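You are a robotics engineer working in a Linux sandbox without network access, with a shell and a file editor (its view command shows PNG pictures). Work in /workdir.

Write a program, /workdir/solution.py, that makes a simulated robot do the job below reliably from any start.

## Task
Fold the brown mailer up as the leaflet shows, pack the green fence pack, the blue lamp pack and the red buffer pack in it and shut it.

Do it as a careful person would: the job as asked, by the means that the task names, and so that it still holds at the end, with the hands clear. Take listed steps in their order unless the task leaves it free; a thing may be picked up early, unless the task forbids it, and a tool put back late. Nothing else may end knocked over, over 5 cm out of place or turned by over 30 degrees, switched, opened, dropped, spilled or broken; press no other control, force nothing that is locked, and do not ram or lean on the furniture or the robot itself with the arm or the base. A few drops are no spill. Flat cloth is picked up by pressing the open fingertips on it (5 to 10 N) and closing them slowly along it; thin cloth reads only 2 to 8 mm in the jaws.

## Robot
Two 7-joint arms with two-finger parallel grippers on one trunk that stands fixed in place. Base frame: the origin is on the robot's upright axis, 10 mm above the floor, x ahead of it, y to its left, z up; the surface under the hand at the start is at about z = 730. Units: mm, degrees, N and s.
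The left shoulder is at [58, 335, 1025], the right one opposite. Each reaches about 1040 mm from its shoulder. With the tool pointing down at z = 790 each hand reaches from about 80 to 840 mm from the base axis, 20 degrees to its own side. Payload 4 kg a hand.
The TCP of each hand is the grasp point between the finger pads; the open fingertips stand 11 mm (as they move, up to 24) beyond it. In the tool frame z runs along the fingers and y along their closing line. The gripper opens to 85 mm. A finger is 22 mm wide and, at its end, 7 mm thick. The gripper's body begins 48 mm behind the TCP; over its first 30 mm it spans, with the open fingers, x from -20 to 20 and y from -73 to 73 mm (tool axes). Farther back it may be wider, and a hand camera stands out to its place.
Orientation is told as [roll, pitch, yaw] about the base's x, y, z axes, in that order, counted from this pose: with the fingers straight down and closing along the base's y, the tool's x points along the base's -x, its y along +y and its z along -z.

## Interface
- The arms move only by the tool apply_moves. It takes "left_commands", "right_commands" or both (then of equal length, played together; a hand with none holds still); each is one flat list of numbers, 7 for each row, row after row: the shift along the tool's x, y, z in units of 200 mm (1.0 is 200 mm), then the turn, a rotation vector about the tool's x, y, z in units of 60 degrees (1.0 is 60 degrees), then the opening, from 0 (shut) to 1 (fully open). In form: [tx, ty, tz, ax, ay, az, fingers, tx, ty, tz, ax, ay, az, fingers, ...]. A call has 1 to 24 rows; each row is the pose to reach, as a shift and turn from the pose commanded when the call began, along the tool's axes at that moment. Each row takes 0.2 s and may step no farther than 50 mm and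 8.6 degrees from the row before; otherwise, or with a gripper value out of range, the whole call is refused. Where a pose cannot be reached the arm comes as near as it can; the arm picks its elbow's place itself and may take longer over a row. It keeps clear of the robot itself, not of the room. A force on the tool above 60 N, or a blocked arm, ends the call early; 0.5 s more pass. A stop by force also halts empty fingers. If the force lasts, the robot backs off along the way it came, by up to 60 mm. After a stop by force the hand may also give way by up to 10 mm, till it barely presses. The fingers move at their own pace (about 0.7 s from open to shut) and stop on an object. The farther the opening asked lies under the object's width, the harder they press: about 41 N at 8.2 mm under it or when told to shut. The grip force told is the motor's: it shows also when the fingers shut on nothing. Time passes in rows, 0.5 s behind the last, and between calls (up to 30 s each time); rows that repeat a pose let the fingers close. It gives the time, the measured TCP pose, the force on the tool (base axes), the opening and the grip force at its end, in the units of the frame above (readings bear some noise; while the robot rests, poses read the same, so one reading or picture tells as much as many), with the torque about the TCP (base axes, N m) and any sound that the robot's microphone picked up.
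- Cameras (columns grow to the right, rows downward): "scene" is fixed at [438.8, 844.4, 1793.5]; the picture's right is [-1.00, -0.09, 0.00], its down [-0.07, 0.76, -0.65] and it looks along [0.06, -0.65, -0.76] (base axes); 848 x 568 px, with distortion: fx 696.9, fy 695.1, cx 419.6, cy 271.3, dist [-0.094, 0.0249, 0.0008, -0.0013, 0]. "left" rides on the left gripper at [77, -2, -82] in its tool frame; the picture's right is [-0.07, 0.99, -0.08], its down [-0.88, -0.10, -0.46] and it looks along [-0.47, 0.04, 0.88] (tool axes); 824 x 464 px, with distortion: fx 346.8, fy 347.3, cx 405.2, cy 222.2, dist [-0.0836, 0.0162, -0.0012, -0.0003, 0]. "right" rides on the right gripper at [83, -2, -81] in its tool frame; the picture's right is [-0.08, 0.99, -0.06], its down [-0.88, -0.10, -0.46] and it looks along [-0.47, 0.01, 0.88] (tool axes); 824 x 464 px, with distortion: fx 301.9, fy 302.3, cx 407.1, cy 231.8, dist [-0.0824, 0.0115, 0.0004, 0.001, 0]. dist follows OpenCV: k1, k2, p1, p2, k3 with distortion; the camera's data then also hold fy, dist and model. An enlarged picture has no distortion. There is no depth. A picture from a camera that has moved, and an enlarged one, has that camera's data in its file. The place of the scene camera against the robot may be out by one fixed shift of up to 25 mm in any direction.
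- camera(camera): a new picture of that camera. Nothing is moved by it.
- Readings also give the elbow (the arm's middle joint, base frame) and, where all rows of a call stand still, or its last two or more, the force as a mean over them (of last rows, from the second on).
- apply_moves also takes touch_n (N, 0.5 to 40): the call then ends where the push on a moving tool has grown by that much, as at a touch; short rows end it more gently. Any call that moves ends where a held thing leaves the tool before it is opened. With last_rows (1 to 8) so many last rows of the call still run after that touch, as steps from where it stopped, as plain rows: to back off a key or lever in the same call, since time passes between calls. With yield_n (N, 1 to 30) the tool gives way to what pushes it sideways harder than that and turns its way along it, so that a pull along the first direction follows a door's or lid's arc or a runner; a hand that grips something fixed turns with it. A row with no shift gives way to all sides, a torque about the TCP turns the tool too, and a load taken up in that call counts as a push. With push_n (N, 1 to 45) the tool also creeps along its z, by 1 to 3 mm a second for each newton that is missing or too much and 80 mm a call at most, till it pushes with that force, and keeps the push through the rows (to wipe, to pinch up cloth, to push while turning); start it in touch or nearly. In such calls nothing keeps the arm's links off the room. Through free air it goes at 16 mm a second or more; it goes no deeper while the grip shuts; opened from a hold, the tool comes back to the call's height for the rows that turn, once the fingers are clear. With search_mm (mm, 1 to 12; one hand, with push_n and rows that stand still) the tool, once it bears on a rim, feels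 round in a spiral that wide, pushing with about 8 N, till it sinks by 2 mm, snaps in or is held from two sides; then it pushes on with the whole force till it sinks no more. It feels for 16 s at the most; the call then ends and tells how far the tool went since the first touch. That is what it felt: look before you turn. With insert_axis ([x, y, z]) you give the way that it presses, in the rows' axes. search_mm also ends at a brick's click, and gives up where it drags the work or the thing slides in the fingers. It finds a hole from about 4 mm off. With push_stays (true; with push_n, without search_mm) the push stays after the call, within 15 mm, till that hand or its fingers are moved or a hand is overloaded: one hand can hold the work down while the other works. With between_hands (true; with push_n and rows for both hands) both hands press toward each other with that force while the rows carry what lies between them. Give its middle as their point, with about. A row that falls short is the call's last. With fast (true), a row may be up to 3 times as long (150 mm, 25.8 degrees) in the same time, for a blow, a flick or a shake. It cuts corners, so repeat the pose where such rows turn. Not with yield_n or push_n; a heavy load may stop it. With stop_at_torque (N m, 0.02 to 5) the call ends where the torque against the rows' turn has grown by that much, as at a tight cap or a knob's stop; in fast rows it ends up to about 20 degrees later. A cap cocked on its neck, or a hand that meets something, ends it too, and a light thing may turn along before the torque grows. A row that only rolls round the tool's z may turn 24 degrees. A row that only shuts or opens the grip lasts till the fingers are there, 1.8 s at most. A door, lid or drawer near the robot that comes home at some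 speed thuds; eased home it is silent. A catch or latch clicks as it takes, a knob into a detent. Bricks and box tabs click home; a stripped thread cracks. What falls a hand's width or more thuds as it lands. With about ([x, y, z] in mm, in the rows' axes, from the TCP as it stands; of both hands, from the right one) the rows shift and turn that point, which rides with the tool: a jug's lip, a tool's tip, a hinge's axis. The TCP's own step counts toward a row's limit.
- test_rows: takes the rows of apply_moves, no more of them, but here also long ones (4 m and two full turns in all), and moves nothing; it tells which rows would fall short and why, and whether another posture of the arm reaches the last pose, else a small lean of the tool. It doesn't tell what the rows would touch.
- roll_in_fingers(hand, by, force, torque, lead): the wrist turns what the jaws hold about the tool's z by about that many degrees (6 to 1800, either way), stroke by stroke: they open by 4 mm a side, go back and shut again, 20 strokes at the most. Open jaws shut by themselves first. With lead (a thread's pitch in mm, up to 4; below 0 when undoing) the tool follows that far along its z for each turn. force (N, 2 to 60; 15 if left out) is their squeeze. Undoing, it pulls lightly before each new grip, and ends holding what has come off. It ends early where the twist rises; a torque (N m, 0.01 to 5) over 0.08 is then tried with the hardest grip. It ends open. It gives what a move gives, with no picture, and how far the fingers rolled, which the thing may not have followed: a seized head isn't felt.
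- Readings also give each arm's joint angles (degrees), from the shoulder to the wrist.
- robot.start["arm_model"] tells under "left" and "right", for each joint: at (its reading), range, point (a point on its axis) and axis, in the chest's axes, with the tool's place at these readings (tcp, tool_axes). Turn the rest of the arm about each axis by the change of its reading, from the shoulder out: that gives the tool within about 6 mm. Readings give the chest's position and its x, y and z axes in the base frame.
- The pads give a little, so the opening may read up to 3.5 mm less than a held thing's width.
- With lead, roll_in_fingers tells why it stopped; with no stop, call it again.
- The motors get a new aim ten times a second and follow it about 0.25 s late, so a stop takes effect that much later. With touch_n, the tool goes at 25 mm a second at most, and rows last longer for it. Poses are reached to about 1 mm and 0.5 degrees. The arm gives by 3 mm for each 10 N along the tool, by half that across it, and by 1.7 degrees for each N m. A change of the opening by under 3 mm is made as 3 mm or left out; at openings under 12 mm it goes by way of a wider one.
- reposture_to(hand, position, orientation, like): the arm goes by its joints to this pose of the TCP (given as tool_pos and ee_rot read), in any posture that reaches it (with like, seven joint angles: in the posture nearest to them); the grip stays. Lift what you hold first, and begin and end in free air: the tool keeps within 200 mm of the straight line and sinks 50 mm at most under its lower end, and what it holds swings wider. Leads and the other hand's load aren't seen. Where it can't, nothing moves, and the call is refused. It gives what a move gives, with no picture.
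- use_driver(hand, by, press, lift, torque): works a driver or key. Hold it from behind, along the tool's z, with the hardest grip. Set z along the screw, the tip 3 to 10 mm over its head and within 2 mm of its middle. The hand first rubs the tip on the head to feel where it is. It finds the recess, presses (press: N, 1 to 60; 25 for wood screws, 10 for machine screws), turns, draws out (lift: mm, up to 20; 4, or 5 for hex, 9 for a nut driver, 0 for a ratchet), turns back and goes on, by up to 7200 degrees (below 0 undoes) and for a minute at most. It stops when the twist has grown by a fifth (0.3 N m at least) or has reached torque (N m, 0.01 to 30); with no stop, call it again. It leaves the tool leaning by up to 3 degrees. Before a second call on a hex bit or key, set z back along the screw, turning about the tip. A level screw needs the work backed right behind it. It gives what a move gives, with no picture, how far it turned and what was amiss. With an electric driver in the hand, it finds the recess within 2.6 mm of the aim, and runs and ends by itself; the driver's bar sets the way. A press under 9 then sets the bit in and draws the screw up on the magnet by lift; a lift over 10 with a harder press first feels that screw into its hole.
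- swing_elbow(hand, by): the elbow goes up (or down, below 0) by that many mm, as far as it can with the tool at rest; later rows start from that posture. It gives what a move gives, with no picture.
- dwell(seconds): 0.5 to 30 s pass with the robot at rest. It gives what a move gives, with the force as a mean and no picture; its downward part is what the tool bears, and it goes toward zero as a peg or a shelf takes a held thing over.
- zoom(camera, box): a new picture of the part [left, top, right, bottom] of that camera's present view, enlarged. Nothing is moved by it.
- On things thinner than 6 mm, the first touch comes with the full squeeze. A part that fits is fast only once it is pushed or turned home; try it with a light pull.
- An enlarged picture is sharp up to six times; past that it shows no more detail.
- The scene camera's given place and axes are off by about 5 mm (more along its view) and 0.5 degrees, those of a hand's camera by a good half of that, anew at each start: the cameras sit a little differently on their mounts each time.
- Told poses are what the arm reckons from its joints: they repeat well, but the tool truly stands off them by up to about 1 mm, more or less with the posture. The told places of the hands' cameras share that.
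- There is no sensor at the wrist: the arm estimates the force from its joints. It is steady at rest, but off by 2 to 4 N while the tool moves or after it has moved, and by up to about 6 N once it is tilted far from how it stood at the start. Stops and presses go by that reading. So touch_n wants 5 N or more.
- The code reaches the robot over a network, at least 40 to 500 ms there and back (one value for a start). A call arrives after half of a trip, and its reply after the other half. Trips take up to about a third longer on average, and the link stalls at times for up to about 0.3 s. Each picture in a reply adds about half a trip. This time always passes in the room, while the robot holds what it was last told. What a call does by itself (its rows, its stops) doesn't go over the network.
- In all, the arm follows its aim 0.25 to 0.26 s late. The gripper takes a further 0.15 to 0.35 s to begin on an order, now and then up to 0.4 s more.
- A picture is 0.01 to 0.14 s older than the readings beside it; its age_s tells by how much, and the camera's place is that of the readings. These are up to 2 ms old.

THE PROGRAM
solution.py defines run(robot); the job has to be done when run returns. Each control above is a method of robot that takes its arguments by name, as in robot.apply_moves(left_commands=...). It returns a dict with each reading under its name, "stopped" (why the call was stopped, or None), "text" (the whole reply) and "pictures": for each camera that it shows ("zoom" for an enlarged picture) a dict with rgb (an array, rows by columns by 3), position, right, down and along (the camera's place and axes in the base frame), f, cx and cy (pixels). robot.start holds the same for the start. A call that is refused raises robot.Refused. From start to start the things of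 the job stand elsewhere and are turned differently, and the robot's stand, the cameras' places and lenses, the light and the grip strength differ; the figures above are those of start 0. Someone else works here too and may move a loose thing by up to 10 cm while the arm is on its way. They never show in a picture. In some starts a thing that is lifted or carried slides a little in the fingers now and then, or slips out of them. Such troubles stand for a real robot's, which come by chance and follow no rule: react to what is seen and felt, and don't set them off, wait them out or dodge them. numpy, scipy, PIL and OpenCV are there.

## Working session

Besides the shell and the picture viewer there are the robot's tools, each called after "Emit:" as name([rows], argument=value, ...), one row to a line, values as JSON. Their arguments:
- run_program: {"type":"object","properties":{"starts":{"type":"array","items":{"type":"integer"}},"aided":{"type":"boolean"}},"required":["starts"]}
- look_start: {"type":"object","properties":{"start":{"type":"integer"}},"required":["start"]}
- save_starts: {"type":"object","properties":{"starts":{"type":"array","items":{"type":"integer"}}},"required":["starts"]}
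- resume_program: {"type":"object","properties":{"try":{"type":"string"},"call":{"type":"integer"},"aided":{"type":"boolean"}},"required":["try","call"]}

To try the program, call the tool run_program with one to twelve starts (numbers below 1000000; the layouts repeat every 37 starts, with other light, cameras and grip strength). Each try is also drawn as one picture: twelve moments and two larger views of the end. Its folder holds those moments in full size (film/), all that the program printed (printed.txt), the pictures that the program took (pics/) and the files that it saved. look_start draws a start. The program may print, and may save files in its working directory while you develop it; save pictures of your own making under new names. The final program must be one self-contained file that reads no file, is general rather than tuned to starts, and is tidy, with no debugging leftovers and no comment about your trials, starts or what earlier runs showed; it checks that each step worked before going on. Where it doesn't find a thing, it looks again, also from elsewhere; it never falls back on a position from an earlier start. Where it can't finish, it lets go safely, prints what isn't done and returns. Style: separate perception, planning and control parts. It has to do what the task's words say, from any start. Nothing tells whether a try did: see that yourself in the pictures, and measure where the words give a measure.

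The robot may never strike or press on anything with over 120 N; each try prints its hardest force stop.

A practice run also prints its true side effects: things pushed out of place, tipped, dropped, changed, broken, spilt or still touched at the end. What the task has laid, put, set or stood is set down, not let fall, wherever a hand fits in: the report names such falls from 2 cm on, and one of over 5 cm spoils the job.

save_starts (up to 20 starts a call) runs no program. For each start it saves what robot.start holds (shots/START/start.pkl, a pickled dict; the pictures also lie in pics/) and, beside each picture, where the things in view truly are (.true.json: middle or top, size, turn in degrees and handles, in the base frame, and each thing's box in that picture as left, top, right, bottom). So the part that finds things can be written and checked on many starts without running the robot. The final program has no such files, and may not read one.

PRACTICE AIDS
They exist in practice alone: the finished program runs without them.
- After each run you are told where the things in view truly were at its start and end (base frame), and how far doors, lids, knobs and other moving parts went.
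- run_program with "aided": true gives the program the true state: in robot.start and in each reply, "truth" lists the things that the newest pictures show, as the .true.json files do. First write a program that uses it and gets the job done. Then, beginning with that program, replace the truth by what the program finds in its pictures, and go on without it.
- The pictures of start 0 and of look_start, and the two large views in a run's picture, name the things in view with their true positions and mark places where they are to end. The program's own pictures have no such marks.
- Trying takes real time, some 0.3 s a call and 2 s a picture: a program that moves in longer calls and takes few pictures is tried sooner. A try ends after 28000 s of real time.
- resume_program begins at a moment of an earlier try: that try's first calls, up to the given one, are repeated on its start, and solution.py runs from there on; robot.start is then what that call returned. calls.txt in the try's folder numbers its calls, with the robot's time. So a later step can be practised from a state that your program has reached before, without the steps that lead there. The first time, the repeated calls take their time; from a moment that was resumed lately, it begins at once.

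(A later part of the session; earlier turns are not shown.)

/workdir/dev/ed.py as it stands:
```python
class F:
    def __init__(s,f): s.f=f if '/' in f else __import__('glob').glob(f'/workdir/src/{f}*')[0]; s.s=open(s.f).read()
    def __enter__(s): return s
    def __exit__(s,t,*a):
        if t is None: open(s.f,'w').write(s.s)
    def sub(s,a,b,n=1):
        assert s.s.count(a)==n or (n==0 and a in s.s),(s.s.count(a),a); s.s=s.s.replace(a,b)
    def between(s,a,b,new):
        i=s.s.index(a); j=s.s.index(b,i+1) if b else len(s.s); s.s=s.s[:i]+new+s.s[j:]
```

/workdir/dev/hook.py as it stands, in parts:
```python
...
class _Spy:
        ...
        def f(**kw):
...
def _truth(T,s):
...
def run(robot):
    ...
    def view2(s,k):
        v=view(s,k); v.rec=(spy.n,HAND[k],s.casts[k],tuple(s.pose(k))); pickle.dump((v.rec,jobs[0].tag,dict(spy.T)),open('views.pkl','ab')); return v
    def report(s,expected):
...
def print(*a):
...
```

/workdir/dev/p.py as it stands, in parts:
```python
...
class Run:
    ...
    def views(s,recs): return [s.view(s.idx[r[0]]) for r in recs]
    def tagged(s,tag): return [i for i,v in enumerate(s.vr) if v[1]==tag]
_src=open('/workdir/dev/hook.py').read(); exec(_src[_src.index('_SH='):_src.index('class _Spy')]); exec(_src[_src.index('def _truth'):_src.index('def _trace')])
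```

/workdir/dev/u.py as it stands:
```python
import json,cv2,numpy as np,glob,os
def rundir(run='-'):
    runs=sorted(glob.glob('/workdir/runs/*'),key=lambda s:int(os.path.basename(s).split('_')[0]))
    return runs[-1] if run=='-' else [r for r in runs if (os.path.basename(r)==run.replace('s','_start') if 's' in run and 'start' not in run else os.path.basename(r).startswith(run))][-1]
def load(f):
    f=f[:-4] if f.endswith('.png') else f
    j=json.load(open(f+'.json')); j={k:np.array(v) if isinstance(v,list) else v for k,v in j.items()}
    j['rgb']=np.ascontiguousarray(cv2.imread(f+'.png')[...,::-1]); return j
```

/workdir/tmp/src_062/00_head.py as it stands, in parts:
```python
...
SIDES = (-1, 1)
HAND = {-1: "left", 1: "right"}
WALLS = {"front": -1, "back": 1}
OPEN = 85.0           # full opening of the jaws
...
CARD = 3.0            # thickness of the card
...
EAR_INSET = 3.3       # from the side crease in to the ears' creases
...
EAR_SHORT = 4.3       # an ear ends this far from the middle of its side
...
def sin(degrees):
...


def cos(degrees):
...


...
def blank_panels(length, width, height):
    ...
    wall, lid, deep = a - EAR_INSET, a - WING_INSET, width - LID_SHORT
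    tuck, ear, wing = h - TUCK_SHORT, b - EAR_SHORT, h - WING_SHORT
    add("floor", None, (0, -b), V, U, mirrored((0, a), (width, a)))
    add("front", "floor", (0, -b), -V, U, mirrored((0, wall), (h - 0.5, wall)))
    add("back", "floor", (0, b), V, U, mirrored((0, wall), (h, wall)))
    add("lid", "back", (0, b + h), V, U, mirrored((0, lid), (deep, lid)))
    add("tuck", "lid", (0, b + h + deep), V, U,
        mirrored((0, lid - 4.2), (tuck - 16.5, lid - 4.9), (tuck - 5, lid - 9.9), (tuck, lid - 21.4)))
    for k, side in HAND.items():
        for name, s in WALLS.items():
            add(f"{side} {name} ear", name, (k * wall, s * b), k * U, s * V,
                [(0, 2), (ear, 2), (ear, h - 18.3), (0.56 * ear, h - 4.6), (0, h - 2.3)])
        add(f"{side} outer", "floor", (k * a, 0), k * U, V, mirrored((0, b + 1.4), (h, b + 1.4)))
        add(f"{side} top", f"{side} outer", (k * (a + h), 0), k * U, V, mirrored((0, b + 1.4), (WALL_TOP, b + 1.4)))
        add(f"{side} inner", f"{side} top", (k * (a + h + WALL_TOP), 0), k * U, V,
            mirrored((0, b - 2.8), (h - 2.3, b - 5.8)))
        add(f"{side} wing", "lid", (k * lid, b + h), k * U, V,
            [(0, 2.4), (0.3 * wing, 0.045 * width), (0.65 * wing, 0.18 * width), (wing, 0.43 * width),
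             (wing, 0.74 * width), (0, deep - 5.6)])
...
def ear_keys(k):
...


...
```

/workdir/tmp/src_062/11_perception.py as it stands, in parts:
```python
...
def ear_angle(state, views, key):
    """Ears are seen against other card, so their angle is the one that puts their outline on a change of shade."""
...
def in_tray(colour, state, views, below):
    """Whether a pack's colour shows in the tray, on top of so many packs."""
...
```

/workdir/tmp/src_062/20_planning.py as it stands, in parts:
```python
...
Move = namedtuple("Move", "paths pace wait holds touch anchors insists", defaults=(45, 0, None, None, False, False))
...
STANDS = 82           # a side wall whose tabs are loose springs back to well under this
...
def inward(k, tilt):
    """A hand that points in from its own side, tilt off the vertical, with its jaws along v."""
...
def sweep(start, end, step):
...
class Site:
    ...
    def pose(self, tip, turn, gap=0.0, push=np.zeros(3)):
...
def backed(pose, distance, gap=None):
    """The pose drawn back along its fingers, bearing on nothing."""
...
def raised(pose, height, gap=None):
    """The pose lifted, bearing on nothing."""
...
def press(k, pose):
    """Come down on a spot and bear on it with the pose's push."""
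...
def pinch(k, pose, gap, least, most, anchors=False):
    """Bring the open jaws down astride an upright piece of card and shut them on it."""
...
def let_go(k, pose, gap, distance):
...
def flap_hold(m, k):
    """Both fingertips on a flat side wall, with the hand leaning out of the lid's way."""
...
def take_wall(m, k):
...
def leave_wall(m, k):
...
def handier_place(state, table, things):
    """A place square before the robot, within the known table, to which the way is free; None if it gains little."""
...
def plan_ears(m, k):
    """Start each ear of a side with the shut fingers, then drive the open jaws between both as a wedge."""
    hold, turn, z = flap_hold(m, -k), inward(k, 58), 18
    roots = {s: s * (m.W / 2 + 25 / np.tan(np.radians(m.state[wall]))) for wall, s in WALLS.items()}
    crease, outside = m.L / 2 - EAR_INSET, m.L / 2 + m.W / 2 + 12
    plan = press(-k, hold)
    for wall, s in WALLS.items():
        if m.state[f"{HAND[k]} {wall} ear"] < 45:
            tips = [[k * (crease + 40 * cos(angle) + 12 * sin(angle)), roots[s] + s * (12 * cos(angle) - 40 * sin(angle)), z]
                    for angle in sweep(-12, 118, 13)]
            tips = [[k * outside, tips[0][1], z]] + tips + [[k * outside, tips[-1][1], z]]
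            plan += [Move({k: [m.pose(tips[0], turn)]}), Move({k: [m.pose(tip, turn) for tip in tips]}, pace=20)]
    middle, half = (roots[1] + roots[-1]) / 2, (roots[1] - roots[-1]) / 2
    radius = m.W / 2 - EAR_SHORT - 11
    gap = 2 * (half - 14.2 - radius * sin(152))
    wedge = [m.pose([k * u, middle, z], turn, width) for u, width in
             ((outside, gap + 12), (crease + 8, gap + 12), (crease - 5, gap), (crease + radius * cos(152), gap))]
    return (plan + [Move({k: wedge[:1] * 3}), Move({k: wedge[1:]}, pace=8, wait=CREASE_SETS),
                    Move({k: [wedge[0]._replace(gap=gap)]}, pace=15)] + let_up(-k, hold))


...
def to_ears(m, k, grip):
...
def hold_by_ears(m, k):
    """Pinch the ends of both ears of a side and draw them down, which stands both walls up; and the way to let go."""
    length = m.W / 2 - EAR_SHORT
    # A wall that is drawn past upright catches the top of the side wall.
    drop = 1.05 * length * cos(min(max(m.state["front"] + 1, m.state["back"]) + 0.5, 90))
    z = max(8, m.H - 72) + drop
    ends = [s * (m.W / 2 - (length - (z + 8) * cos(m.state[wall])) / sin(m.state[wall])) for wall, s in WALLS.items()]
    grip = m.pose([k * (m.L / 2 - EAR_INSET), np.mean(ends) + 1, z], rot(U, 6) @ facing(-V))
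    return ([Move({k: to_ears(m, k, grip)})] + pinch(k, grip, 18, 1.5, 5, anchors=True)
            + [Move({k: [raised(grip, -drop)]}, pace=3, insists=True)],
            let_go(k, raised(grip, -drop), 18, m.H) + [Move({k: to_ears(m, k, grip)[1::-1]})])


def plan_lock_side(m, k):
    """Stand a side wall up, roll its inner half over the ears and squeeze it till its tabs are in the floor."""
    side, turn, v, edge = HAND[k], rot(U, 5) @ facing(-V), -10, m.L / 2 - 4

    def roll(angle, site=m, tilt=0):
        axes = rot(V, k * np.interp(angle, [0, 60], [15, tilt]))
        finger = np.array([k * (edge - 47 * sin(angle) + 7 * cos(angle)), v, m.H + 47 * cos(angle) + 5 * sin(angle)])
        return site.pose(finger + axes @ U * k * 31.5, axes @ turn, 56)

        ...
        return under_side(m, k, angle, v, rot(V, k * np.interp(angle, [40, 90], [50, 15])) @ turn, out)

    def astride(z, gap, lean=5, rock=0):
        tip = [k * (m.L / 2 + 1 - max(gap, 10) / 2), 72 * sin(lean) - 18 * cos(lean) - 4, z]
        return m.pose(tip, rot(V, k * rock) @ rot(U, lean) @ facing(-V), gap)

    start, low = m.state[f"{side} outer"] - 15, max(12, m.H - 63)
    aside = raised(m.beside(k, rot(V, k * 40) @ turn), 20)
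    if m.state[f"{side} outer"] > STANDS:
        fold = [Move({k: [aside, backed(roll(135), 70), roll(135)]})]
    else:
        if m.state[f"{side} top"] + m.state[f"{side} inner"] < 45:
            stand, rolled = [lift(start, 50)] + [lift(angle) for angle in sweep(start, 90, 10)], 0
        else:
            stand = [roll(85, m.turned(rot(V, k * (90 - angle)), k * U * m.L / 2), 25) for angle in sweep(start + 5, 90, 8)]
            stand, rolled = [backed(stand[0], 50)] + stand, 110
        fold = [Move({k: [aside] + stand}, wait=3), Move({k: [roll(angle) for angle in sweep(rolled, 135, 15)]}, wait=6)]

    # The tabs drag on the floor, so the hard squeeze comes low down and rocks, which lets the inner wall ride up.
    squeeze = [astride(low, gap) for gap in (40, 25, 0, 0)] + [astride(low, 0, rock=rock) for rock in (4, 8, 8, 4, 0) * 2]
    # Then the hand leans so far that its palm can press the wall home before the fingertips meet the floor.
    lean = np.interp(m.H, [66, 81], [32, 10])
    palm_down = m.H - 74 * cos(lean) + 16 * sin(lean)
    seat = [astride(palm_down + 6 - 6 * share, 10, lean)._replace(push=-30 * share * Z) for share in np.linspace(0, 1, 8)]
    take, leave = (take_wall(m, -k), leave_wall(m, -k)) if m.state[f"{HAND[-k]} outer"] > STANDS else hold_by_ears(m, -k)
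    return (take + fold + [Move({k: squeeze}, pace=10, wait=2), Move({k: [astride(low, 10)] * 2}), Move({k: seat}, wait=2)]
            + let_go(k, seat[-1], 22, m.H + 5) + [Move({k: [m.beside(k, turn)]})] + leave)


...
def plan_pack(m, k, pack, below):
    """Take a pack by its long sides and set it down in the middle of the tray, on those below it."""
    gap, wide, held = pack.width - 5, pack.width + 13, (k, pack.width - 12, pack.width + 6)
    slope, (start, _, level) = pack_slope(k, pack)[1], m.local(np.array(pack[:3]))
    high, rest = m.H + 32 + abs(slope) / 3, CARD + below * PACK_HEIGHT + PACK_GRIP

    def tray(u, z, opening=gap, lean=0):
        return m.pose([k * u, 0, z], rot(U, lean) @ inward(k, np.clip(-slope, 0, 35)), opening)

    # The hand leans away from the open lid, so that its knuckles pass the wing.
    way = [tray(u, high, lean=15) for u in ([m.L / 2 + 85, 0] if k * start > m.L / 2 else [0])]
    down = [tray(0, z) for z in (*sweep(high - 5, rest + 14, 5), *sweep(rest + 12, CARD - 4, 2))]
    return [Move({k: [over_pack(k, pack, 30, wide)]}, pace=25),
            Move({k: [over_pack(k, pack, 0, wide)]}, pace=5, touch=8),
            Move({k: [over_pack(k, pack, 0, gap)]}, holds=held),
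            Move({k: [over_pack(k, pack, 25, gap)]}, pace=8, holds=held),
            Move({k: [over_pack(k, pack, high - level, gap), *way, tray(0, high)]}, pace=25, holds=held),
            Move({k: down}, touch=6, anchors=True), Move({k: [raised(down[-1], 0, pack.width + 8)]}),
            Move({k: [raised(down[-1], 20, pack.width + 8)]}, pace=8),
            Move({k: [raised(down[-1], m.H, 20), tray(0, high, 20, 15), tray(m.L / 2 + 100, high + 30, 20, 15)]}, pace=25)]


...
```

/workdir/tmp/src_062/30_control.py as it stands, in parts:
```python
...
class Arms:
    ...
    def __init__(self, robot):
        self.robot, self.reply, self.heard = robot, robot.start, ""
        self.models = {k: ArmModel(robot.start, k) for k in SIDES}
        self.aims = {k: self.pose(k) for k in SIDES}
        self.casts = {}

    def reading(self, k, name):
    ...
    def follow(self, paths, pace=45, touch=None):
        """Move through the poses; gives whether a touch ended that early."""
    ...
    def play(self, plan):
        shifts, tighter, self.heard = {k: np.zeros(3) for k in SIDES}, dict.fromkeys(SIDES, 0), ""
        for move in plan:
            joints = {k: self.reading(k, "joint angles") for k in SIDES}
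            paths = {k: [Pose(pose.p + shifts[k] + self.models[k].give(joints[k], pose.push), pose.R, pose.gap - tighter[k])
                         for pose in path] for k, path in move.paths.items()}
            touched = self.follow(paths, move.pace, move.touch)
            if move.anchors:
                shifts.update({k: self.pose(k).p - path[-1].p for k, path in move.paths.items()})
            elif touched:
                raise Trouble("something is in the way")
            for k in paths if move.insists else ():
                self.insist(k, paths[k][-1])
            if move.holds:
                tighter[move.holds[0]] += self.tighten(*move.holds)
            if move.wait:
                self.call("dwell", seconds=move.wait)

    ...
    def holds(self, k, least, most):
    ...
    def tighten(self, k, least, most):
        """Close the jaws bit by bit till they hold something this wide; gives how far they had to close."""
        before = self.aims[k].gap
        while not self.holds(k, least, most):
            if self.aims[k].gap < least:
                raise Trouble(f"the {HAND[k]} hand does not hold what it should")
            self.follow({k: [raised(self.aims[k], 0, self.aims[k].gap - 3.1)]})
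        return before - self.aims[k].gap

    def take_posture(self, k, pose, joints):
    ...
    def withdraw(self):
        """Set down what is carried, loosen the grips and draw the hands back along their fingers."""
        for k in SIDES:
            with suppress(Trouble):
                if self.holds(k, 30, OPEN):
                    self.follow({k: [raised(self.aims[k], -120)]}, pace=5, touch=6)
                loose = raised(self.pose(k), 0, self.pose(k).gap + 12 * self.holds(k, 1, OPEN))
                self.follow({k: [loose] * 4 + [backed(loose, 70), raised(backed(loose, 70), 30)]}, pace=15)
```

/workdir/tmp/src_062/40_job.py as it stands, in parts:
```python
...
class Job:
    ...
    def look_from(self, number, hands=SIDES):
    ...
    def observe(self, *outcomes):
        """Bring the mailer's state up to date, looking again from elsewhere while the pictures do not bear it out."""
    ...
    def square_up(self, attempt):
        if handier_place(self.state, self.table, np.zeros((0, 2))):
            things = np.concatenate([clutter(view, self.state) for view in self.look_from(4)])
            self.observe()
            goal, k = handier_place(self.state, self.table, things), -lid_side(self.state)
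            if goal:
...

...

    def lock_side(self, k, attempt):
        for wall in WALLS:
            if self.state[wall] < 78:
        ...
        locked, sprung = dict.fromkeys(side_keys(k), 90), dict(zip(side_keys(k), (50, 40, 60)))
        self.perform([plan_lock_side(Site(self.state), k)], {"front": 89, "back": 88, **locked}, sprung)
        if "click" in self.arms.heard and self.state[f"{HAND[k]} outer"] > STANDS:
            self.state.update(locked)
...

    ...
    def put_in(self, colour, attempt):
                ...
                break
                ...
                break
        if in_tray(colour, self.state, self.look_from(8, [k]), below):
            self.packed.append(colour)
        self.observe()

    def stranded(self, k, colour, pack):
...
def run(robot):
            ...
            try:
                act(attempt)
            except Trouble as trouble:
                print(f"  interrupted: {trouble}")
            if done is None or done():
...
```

```bash
cd /workdir && cat > tmp/e1.py <<'EOF'
import sys; sys.path.insert(0,'dev')
from ed import F
with F('20') as f:
    f.between("    hold, turn, z = flap_hold(m, -k), inward(k, 58), 18","    radius = m.W / 2 - EAR_SHORT - 11",'''    def root(wall, z):
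        return WALLS[wall] * (m.W / 2 + (z + 7) / np.tan(np.radians(m.state[wall])))

    # Beside the blank the fingers keep above the packs; the wedge goes in low, where it spreads the walls least.
    hold, turn, high, low = flap_hold(m, -k), inward(k, 58), 33, 18
    crease, outside = m.L / 2 - EAR_INSET, m.L / 2 + m.W / 2 + 12
    plan = press(-k, hold)
    for wall, s in WALLS.items():
        if m.state[f"{HAND[k]} {wall} ear"] < 45:
            tips = [[k * (crease + 40 * cos(angle) + 12 * sin(angle)), root(wall, high) + s * (12 * cos(angle) - 40 * sin(angle)), high]
                    for angle in sweep(-12, 118, 13)]
            tips = [[k * outside, tips[0][1], high]] + tips + [[k * outside, tips[-1][1], high]]
            plan += [Move({k: [m.pose(tips[0], turn)]}), Move({k: [m.pose(tip, turn) for tip in tips]}, pace=20)]
    middle, half = (root("back", low) + root("front", low)) / 2, (root("back", low) - root("front", low)) / 2
''')
    f.sub("wedge = [m.pose([k * u, middle, z], turn, width)","wedge = [m.pose([k * u, middle, low], turn, width)")
    f.sub('''    """Pinch the ends of both ears of a side and draw them down, which stands both walls up; and the way to let go."""''',
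          '''    """How to pinch the ends of both ears of a side, to draw them down, which stands both walls up, and to let go."""''')
    f.between("    return ([Move({k: to_ears(m, k, grip)})] + pinch(k, grip, 18","def plan_lock_side",'''    gap = np.clip(8 + 2 * length * max(abs(cos(m.state[key])) for key in ear_keys(k)), 18, 46)
    return ([Move({k: to_ears(m, k, grip)})] + pinch(k, grip, gap, 1.5, 5, anchors=True),
            [Move({k: [raised(grip, -drop)]}, pace=3, insists=True)],
            let_go(k, raised(grip, -drop), 18, m.H) + [Move({k: to_ears(m, k, grip)[1::-1]})])


''')
    f.sub('''    if m.state[f"{side} outer"] > STANDS:
        fold = [Move({k: [aside, backed(roll(135), 70), roll(135)]})]
''','''    other_stands = m.state[f"{HAND[-k]} outer"] > STANDS
    take, erect, leave = (take_wall(m, -k), [], leave_wall(m, -k)) if other_stands else hold_by_ears(m, -k)
    if m.state[f"{side} outer"] > STANDS:
        fold = erect + [Move({k: [aside, backed(roll(135), 70), roll(135)]})]
''')
    f.sub('''        fold = [Move({k: [aside] + stand}, wait=3), Move({k: [roll(angle) for angle in sweep(rolled, 135, 15)]}, wait=6)]
''','''        fold = ([Move({k: [aside] + stand}, wait=3)] + erect
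                + [Move({k: [roll(angle) for angle in sweep(rolled, 135, 15)]}, wait=6)])
''')
    f.sub('''    take, leave = (take_wall(m, -k), leave_wall(m, -k)) if m.state[f"{HAND[-k]} outer"] > STANDS else hold_by_ears(m, -k)
''','')
    f.sub("Move({k: seat}, wait=2)]","Move({k: seat}, wait=5)]")
    f.sub('''    down = [tray(0, z) for z in (*sweep(high - 5, rest + 14, 5), *sweep(rest + 12, CARD - 4, 2))]
''','''    inside = max(m.H - 10, rest + 22)
    down = [tray(0, z) for z in (*sweep(inside - 4, rest + 14, 5), *sweep(rest + 12, CARD - 4, 2))]
''')
    f.sub('''            Move({k: down}, touch=6, anchors=True), Move(''','''            Move({k: [tray(0, inside)]}, pace=5, touch=8), Move({k: down}, touch=6, anchors=True),
            Move(''')
with F('30') as f:
    f.sub("        self.casts = {}\n","        self.casts, self.grasped_at = {}, {}\n")
    f.sub('''        shifts, tighter, self.heard = {k: np.zeros(3) for k in SIDES}, dict.fromkeys(SIDES, 0), ""
''','''        shifts, tighter = {k: np.zeros(3) for k in SIDES}, dict.fromkeys(SIDES, 0)
        self.heard, self.grasped_at = "", {}
''')
    f.sub("        return before - self.aims[k].gap\n","        self.grasped_at.setdefault(k, self.aims[k])\n        return before - self.aims[k].gap\n")
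    f.sub('''        """Set down what is carried, loosen the grips and draw the hands back along their fingers."""
        for k in SIDES:
            with suppress(Trouble):
                if self.holds(k, 30, OPEN):
                    self.follow({k: [raised(self.aims[k], -120)]}, pace=5, touch=6)
''','''        """Put back what is carried, loosen the grips and draw the hands back along their fingers."""
        for k in SIDES:
            with suppress(Trouble):
                if k in self.grasped_at and self.holds(k, 30, OPEN):
                    here, there = self.aims[k], self.grasped_at[k]._replace(gap=self.aims[k].gap)
                    self.follow({k: [raised(here, 40), raised(there, here.p[2] + 40 - there.p[2])]}, pace=20)
                    self.follow({k: [raised(there, -10)]}, pace=4, touch=6)
''')
with F('40') as f:
    f.sub('''        for k, side in HAND.items():
            yield f"lock the {side} wall", partial(self.lock_side, k), lambda k=k: k in self.locked
''','''        yield "lock one side wall", self.lock_side, lambda: len(self.locked) >= 1
        yield "lock the other side wall", self.lock_side, lambda: len(self.locked) == 2
''')
    f.sub('''    def lock_side(self, k, attempt):
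''','''    def lock_side(self, attempt):
        # A wing that leans forward would catch the rising wall once the back wall is upright, so its side comes first.
        k = max(set(SIDES) - set(self.locked), key=lambda k: self.state[f"{HAND[k]} wing"] + self.state[f"{HAND[k]} inner"])
''')
    f.sub('''{"front": 89, "back": 88, **locked}, sprung)''','''{"front": 89, "back": 88, **locked},
                     {**sprung, **dict.fromkeys(ear_keys(-k) * (not self.locked), 88)})''')
    f.sub('''        if handier_place(self.state, self.table, np.zeros((0, 2))):
''','''        can_be_taken = self.state["back"] > 60 and self.state["lid"] < 25
        if can_be_taken and handier_place(self.state, self.table, np.zeros((0, 2))):
''')
    f.sub('''        if in_tray(colour, self.state, self.look_from(8, [k]), below):
            self.packed.append(colour)
        self.observe()
''','''        from_above = self.look_from(8, [k])
        self.observe()
        if in_tray(colour, self.state, from_above, below):
            self.packed.append(colour)
''')
    f.sub('''            try:
                act(attempt)
''','''            try:
                if attempt:
                    job.square_up(attempt)
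                act(attempt)
''')
with F('/workdir/dev/hook.py') as f:
    f.sub("pickle.dump((v.rec,jobs[0].tag,","pickle.dump((v.rec,jobs[0].tag,")
EOF
python3 tmp/e1.py; dev/t 063s5 12 | cut -c1-60 | head -8; dev/t 063s3 15; python3 - <<'EOF'
exec(open('/workdir/dev/p.py').read())
R=Run('063s4')
for o in R.obs:
    if o[0].startswith('10'):
        t=_truth(o[4],o[5]); vs=R.views(o[3]); print(o[0],[(round(t.get(k,-1)),ear_angle(o[5],vs,k)) for k in ear_keys(1)])
for r in ('063s0','063s3','063s5','063s6','055s7'):
  R=Run(r)
  for o in R.obs:
    if o[0].startswith('10'):
        t=_truth(o[4],o[5]); vs=R.views(o[3]); print(o[0],[(round(t.get(k,-1)),ear_angle(o[5],vs,k)) for k in ear_keys(1)],end='')
  print()
EOF
```

```text
12 put the green pack in 0
270 
273 
276 
281  R[429,-141,120]g85.0f[0,0,-1]
283  R[430,-140,36]g68.4f[0,0,0]
284  R[431,-139,6]g68.4f[0,0,0]
285  R[431,-139,6]g53.7/12f[0,0,-1]
15 fold the tuck flap 0
365  R[104,-51,107]g29.6f[0,1,-1]
366  R[95,-23,66]g50.8/11f[-5,2,26] x=573 y=107
368  R[107,-26,56]g82.8/4f[0,2,12] y=93 yaw=-108
369  R[107,-26,56]g83.2/4f[-1,3,11]
370  R[109,-53,146]g85.0f[-1,0,-2]
371 
10a [(-1, 84.0), (89, 90.0)]
10a [(-1, 87.0), (72, 72.0)]
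10b [(85, 87.0), (72, 75.0)]
10c [(85, 87.0), (73, 72.0)]
10d [(85, 84.0), (76, 75.0)]
10a [(-1, 90.0), (90, 90.0)]10a [(89, 90.0), (90, 90.0)]
10a [(-1, 90.0), (88, 90.0)]10a [(89, 93.0), (90, 90.0)]
10a [(-1, 87.0), (89, 90.0)]10a [(89, 93.0), (90, 93.0)]
10a [(-1, 93.0), (90, 90.0)]10a [(90, 90.0), (90, 93.0)]
10a [(-1, 90.0), (89, 90.0)]10a [(90, 90.0), (90, 90.0)]10b [(-1, 90.0), (90, 90.0)]10c [(90, 90.0), (90, 90.0)]10d [(-1, 90.0), (90, 90.0)]
```

```bash
cd /workdir && cat > tmp/e1.py <<'EOF'
import sys; sys.path.insert(0,'dev')
from ed import F
with F('30') as f:
    f.sub('''    def holds(self, k, least, most):
        return least <= self.reading(k, "width") <= most and self.reading(k, "grip_force") > 12''','''    def holds(self, k, least, most, force=4):
        return least <= self.reading(k, "width") <= most and self.reading(k, "grip_force") > force''')
    f.sub("while not self.holds(k, least, most):","while not self.holds(k, least, most, force=14):")
EOF
python3 tmp/e1.py; cat dev/chk.py | head -70
```

```text
"""offline reach and clearance check of all plans"""
import sys; sys.path.insert(0,'/workdir/dev')
from p import *
from lib0 import START
ARM={k:ArmModel(START,k) for k in SIDES}
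def boxes(g):
    t=tip_length(g); w=61+g*13/85; B=[]
    for s in SIDES:
        for x,y0,y1,z0,z1 in ((11,g/2,g/2+7,0,6.5),(11,g/2,g/2+12.5,6.5,40),(14,g/2+4,g/2+31.5,46,60),(17,g/2+4,(g/2+31.5+w)/2,60,76)):
            B.append((-x,x,min(s*y0,s*y1),max(s*y0,s*y1),t-z1,t-z0))
    B+=[(-19.5,19.5,-w,w,-85,-58),(-19.5,19.5,-40,40,-100,-48),(-34,34,-34,34,-150,-90),(-42,42,-42,42,-320,-150),(-52,-29,-20,20,-119,-83),(65,97,-22,22,-114,-82),(30,70,-15,15,-150,-105)]
    return np.array(B)
def cloud(g):
    P=[]
    for b in boxes(g):
        a=[np.linspace(b[i],b[i+1],max(2,int((b[i+1]-b[i])/9)+2)) for i in (0,2,4)]; G=np.stack(np.meshgrid(*a,indexing='ij'),-1); m=np.ones(G.shape[:3],bool); m[1:-1,1:-1,1:-1]=False; P.append(G[m])
    return np.concatenate(P)
cloud=lru_cache(None)(cloud)
def dist(pose,P,skip=0):
    q=(P-pose.p)@pose.R; B=boxes(pose.gap); B=B[B[:,5]<tip_length(pose.gap)-skip+.1]; d=np.maximum(B[:,0::2,None]-q.T,q.T-B[:,1::2,None]); return (np.linalg.norm(np.maximum(d,0),axis=1)+np.minimum(d.max(1),0)).min()
def pts(pose): return cloud(round(pose.gap))@pose.R.T+pose.p
def card(state):
    P=[]
    for o,n in posed_panels(state).values():
        c=o.mean(0)
        for f in (1,.8,.6,.3):
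            for a,b in zip(o,np.roll(o,1,0)): P.append(c+f*(np.linspace(a,b,int(np.linalg.norm(a-b)*f/7)+2)-c))
    return np.concatenate(P)
def steps(s,norm):
    k=lid_side(s)*(1 if norm>0 else -1); m=Site(s)
    yield 'front',s,plan_front(m,-k,0),(s:={**s,'front':83})
    yield 'braise',s,plan_raise_back(Site(s),k,0,0),(s:={**s,'back':45})
    yield 'bover',s,plan_overfold_back(Site(s),k),(s:={**s,'back':82})
    g={**s,'yaw':-90,'x':np.clip(s['x'],470,520)}
    yield 'slide',s,plan_slide(Site(s),-k,Site(g)),(s:=g)
    for k in SIDES: yield 'ears',s,plan_ears(Site(s),k),(s:={**s,HAND[k]+' front ear':88,HAND[k]+' back ear':88})
    for k in SIDES: yield 'sraise',s,plan_raise_side(Site(s),k),(s:={**s,HAND[k]+' outer':44})
    if norm<0: return
    s={**s,'back':72}
    yield 'str',s,plan_straighten(Site(s),1,'back'),(s:={**s,'back':81})
    for k in SIDES: yield 'lock',s,plan_lock_side(Site(s),k),(s:={**s,HAND[k]+' outer':90,HAND[k]+' top':90,HAND[k]+' inner':90,'front':90,'back':88})
    yield 'tuck',s,plan_tuck(Site(s),-1),(s:={**s,'tuck':62})
    for k in SIDES: yield 'wing',s,plan_wing(Site(s),k),(s:={**s,HAND[k]+' wing':92})
    yield 'shut',s,plan_shut(Site(s),1,0),(s:={**s,'lid':90})
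def why(arm,q,plan,k,first,last):
    cur=first; worst=(99,)
    for i,mv in enumerate(plan+[Move({k:[last]})]):
        if k not in mv.paths: continue
        rows=fill_rows({k:cur},{k:mv.paths[k]},60,15)[k]; cur=rows[-1]
        for j,p in enumerate(rows):
            q,miss,el=arm.solve(q,p,3); m=[*np.minimum(q-arm.limits[:,0],arm.limits[:,1]-q),26-10*miss,(-k*el[1]-80)/5,(el[2]-950)/8]
            worst=min(worst,(min(m),'1234567mez'[int(np.argmin(m))],i,j,len(rows)))
    return '%.0f q%s m%d:%d/%d'%worst
def reach(x,y,yaw,D=(212,130,74),norm=15):
    o=f'{x} {y} {yaw}:'
    for n,s,plan,e in steps(flat_mailer(x=x,y=y,z=740,yaw=yaw,L=D[0],W=D[1],H=D[2]),norm):
        for k in SIDES:
            q,mg=ARM[k].best_posture([lookout(s,k)]+poses_of(plan,k)+[lookout(e,k)])
            if mg<12: o+=f' {n}{"LR"[k>0]}({why(ARM[k],q,plan,k,lookout(s,k),lookout(e,k))}@{q[2]:.0f})'
    print(o)
def clear(x,y,yaw,D,norm=15):
    print(x,y,yaw,D)
    for n,s,plan,e in steps(flat_mailer(x=x,y=y,z=740,yaw=yaw,L=D[0],W=D[1],H=D[2]),norm):
        cur={k:lookout(s,k) for k in SIDES}; plan=plan+[Move({k:[lookout(e,k)] for k in SIDES})]; C0,C1=card(s),card(e); o=''; hh=(99,0); low=99
        idx={k:[i for i,mv in enumerate(plan) if k in mv.paths] for k in SIDES}
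        for i,mv in enumerate(plan):
            rows=fill_rows(cur,mv.paths,15,8); worst={}
            for j in range(len(next(iter(rows.values())))):
                cur={**cur,**{k:rows[k][j] for k in rows}}; hh=min(hh,(dist(cur[1],pts(cur[-1])),i))
                for k in rows:
```

```bash
cd /workdir && wc -l src/* && cat src/40_job.py
```

```text
  137 src/00_head.py
  249 src/10_perception.py
  147 src/11_perception.py
  620 src/20_planning.py
  159 src/30_control.py
  198 src/40_job.py
 1510 total

# ======================================================================================
# The job
# ======================================================================================

TRIES = 4


class Job:
    """Goes through the leaflet's steps; after each one it looks at the mailer, and repeats what did not work."""

    def __init__(self, robot):
        self.arms = Arms(robot)
        self.state = flat_mailer(x=480, y=0, z=738, yaw=SQUARE, L=212, W=129, H=73)
        self.table = None        # where the blank lay at first, and so where there is sure to be table
        self.locked, self.packed = [], []

    def steps(self):
        """Each step's name, what it does at an attempt, and the test that it is done."""
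        def folded(least, *keys):
            return lambda: all(self.state[key] >= least for key in keys)

        yield "find the mailer", self.survey, lambda: self.table is not None
        yield "fold the front wall up", self.fold_front, folded(74, "front")
        yield "lift the back wall", self.raise_back, folded(22, "back")
        yield "fold the back wall up", self.fold_back, folded(74, "back")
        yield "square the mailer up", self.square_up, None
        for k, side in HAND.items():
            yield f"fold the {side} ears in", partial(self.fold_ears, k), folded(70, *ear_keys(k))
        for k, side in HAND.items():
            yield f"lift the {side} wall", partial(self.raise_side, k), folded(28, f"{side} outer")
        yield "square the mailer up", self.square_up, None
        yield "lock one side wall", self.lock_side, lambda: len(self.locked) >= 1
        yield "lock the other side wall", self.lock_side, lambda: len(self.locked) == 2
        for colour in PACK_COLOURS:
            yield f"put the {colour} pack in", partial(self.put_in, colour), lambda c=colour: c in self.packed
        yield "fold the tuck flap", self.fold_tuck, folded(45, "tuck")
        for k, side in HAND.items():
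            yield f"fold the {side} wing", partial(self.fold_wing, k), folded(84, f"{side} wing")
        yield "shut the lid", self.shut, folded(80, "lid")

    def look_from(self, number, hands=SIDES):
        self.arms.go_to({k: lookout(self.state, k, number) for k in hands})
        return [self.arms.view(k) for k in hands]

    def observe(self, *outcomes):
        """Bring the mailer's state up to date, looking again from elsewhere while the pictures do not bear it out."""
        for numbers in ([0], [1, 0], [5, 0]):
            views = [view for number in numbers for view in self.look_from(number)]
            self.state = track(self.state, outcomes, views)
            if support(self.state, views) > 0.7:
                return views
        raise Trouble("the mailer does not look as it should")

    def carry_out(self, plan):
        """Play a plan; gives whether it ran to its end."""
        try:
            self.arms.play(plan)
        except Trouble as trouble:
            print(f"  interrupted: {trouble}")
            self.arms.withdraw()
            return False
        return True

    def perform(self, plans, *outcomes):
        self.carry_out(self.arms.prepare(plans))
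        self.observe(*outcomes)

    def survey(self, attempt):
        for k in SIDES:
            pose = lookout(self.state, k)
            self.arms.take_posture(k, pose, self.arms.models[k].best_posture([pose])[0])
        found = find_blank(self.state, self.look_from([0, 1, 5, 6][attempt]))
        if found:
            self.state = found
            views = [view for number in (1, 2, 3, 0) for view in self.look_from(number)]
            self.state = measure_blank(found, views)
            if support(self.state, views) > 0.7:
                self.table = footprint(self.state)

    def fold_front(self, attempt):
        k = -lid_side(self.state)
        self.perform([plan_front(Site(self.state), hand, attempt) for hand in (k, -k)], {"front": 82})

    def raise_back(self, attempt):
        k = lid_side(self.state)
        plans = [plan_raise_back(Site(self.state), hand, swivel, attempt)
                 for swivel in (0, -15, 12, -30, 22, 32) for hand in (k, -k)]
        self.perform(plans, {"back": 45, "lid": 1, "left wing": 1, "right wing": 1})

    def fold_back(self, attempt):
        k = lid_side(self.state)
        self.perform([plan_overfold_back(Site(self.state), hand) for hand in (k, -k)], {"back": 81, "lid": 3})

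    def square_up(self, attempt):
        can_be_taken = self.state["back"] > 60 and self.state["lid"] < 25
        if can_be_taken and handier_place(self.state, self.table, np.zeros((0, 2))):
            things = np.concatenate([clutter(view, self.state) for view in self.look_from(4)])
            self.observe()
            goal, k = handier_place(self.state, self.table, things), -lid_side(self.state)
            if goal:
                self.perform([plan_slide(Site(self.state), hand, Site(goal)) for hand in (k, -k)],
                             {key: goal[key] for key in PLACE})

    def fold_ears(self, k, attempt):
        self.perform([plan_ears(Site(self.state), k)], dict.fromkeys(ear_keys(k), 88))

    def raise_side(self, k, attempt):
        self.perform([plan_raise_side(Site(self.state), k)], {f"{HAND[k]} outer": 42})

    def lock_side(self, attempt):
        # A wing that leans forward would catch the rising wall once the back wall is upright, so its side comes first.
        k = max(set(SIDES) - set(self.locked), key=lambda k: self.state[f"{HAND[k]} wing"] + self.state[f"{HAND[k]} inner"])
        for wall in WALLS:
            if self.state[wall] < 78:
                self.perform([plan_straighten(Site(self.state), -k, wall)], {wall: 82})
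        locked, sprung = dict.fromkeys(side_keys(k), 90), dict(zip(side_keys(k), (50, 40, 60)))
        self.perform([plan_lock_side(Site(self.state), k)], {"front": 89, "back": 88, **locked},
                     {**sprung, **dict.fromkeys(ear_keys(-k) * (not self.locked), 88)})
        if "click" in self.arms.heard and self.state[f"{HAND[k]} outer"] > STANDS:
            self.state.update(locked)
            self.locked.append(k)

    def locate(self, colour):
        """A pack on the table, and the hand on whose side it lies."""
        for number in (4, 5, 6, 1, 2):
            pack = find_pack(self.look_from(number), colour, self.state, 0.75)
            if pack:
                return (1 if pack.y < self.state["y"] else -1), pack
        raise Trouble(f"the {colour} pack is nowhere to be seen")

    def approach(self, k, colour, pack, height):
        """Bring a hand over a pack and follow it if it has been moved meanwhile."""
        for _ in range(3):
            self.arms.follow({k: [over_pack(k, pack, height, OPEN)]})
            close = find_pack([self.arms.view(k)], colour, self.state, 0.45)
            if not close:
                break
            if np.hypot(close.x - pack.x, close.y - pack.y) < 10 and abs(sin(close.yaw - pack.yaw)) < 0.15:
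                return close if close.width > pack.width - 4 else pack
            pack = close
        raise Trouble(f"the {colour} pack is no longer where it was")

    def put_in(self, colour, attempt):
        k, pack = self.locate(colour)
        below = len(self.packed)
        self.arms.prepare([plan_pack(Site(self.state), k, pack, below)])
        pack = self.approach(k, colour, pack, 115 + 30 * attempt)
        for _ in range(TRIES):
            if self.carry_out(plan_pack(Site(self.state), k, pack, below)):
                break
            pack = self.stranded(k, colour, pack)
            if not pack:
                break
        from_above = self.look_from(8, [k])
        self.observe()
        if in_tray(colour, self.state, from_above, below):
            self.packed.append(colour)

    def stranded(self, k, colour, pack):
        """A pack that has fallen against or onto a side wall; None if it lies well in the tray or on the table."""
        self.observe()
        pack = find_fallen_pack(self.look_from(7, [k]) + self.look_from(8, [k]), colour, pack[5:], self.state)
        if pack and pack.z > self.state["z"] + 20 and not lies_in_tray(Site(self.state), pack):
            self.arms.follow({k: [over_pack(k, pack, 90, OPEN)]})
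            return pack
        return None

    def fold_tuck(self, attempt):
        self.perform([plan_tuck(Site(self.state), k) for k in SIDES], {"lid": 0, "tuck": 60})

    def fold_wing(self, k, attempt):
        self.perform([plan_wing(Site(self.state), k)], {f"{HAND[k]} wing": 92})

    def shut(self, attempt):
        if 15 < self.state["lid"] < TUCKED:
            self.fold_tuck(attempt)
        self.perform([plan_shut(Site(self.state), k, attempt) for k in SIDES], {"lid": 90, "tuck": 90}, {"lid": 55, "tuck": 55})


def run(robot):
    job = Job(robot)
    steps = list(job.steps())
    for number, (name, act, done) in enumerate(steps):
        print(name)
        for attempt in range(TRIES):
            try:
                if attempt:
                    job.square_up(attempt)
                act(attempt)
            except Trouble as trouble:
                print(f"  interrupted: {trouble}")
            if done is None or done():
                break
        else:
            print("Not done: " + ", ".join(step[0] for step in steps[number:]))
            return
    print("The mailer is folded, packed and shut.")
```

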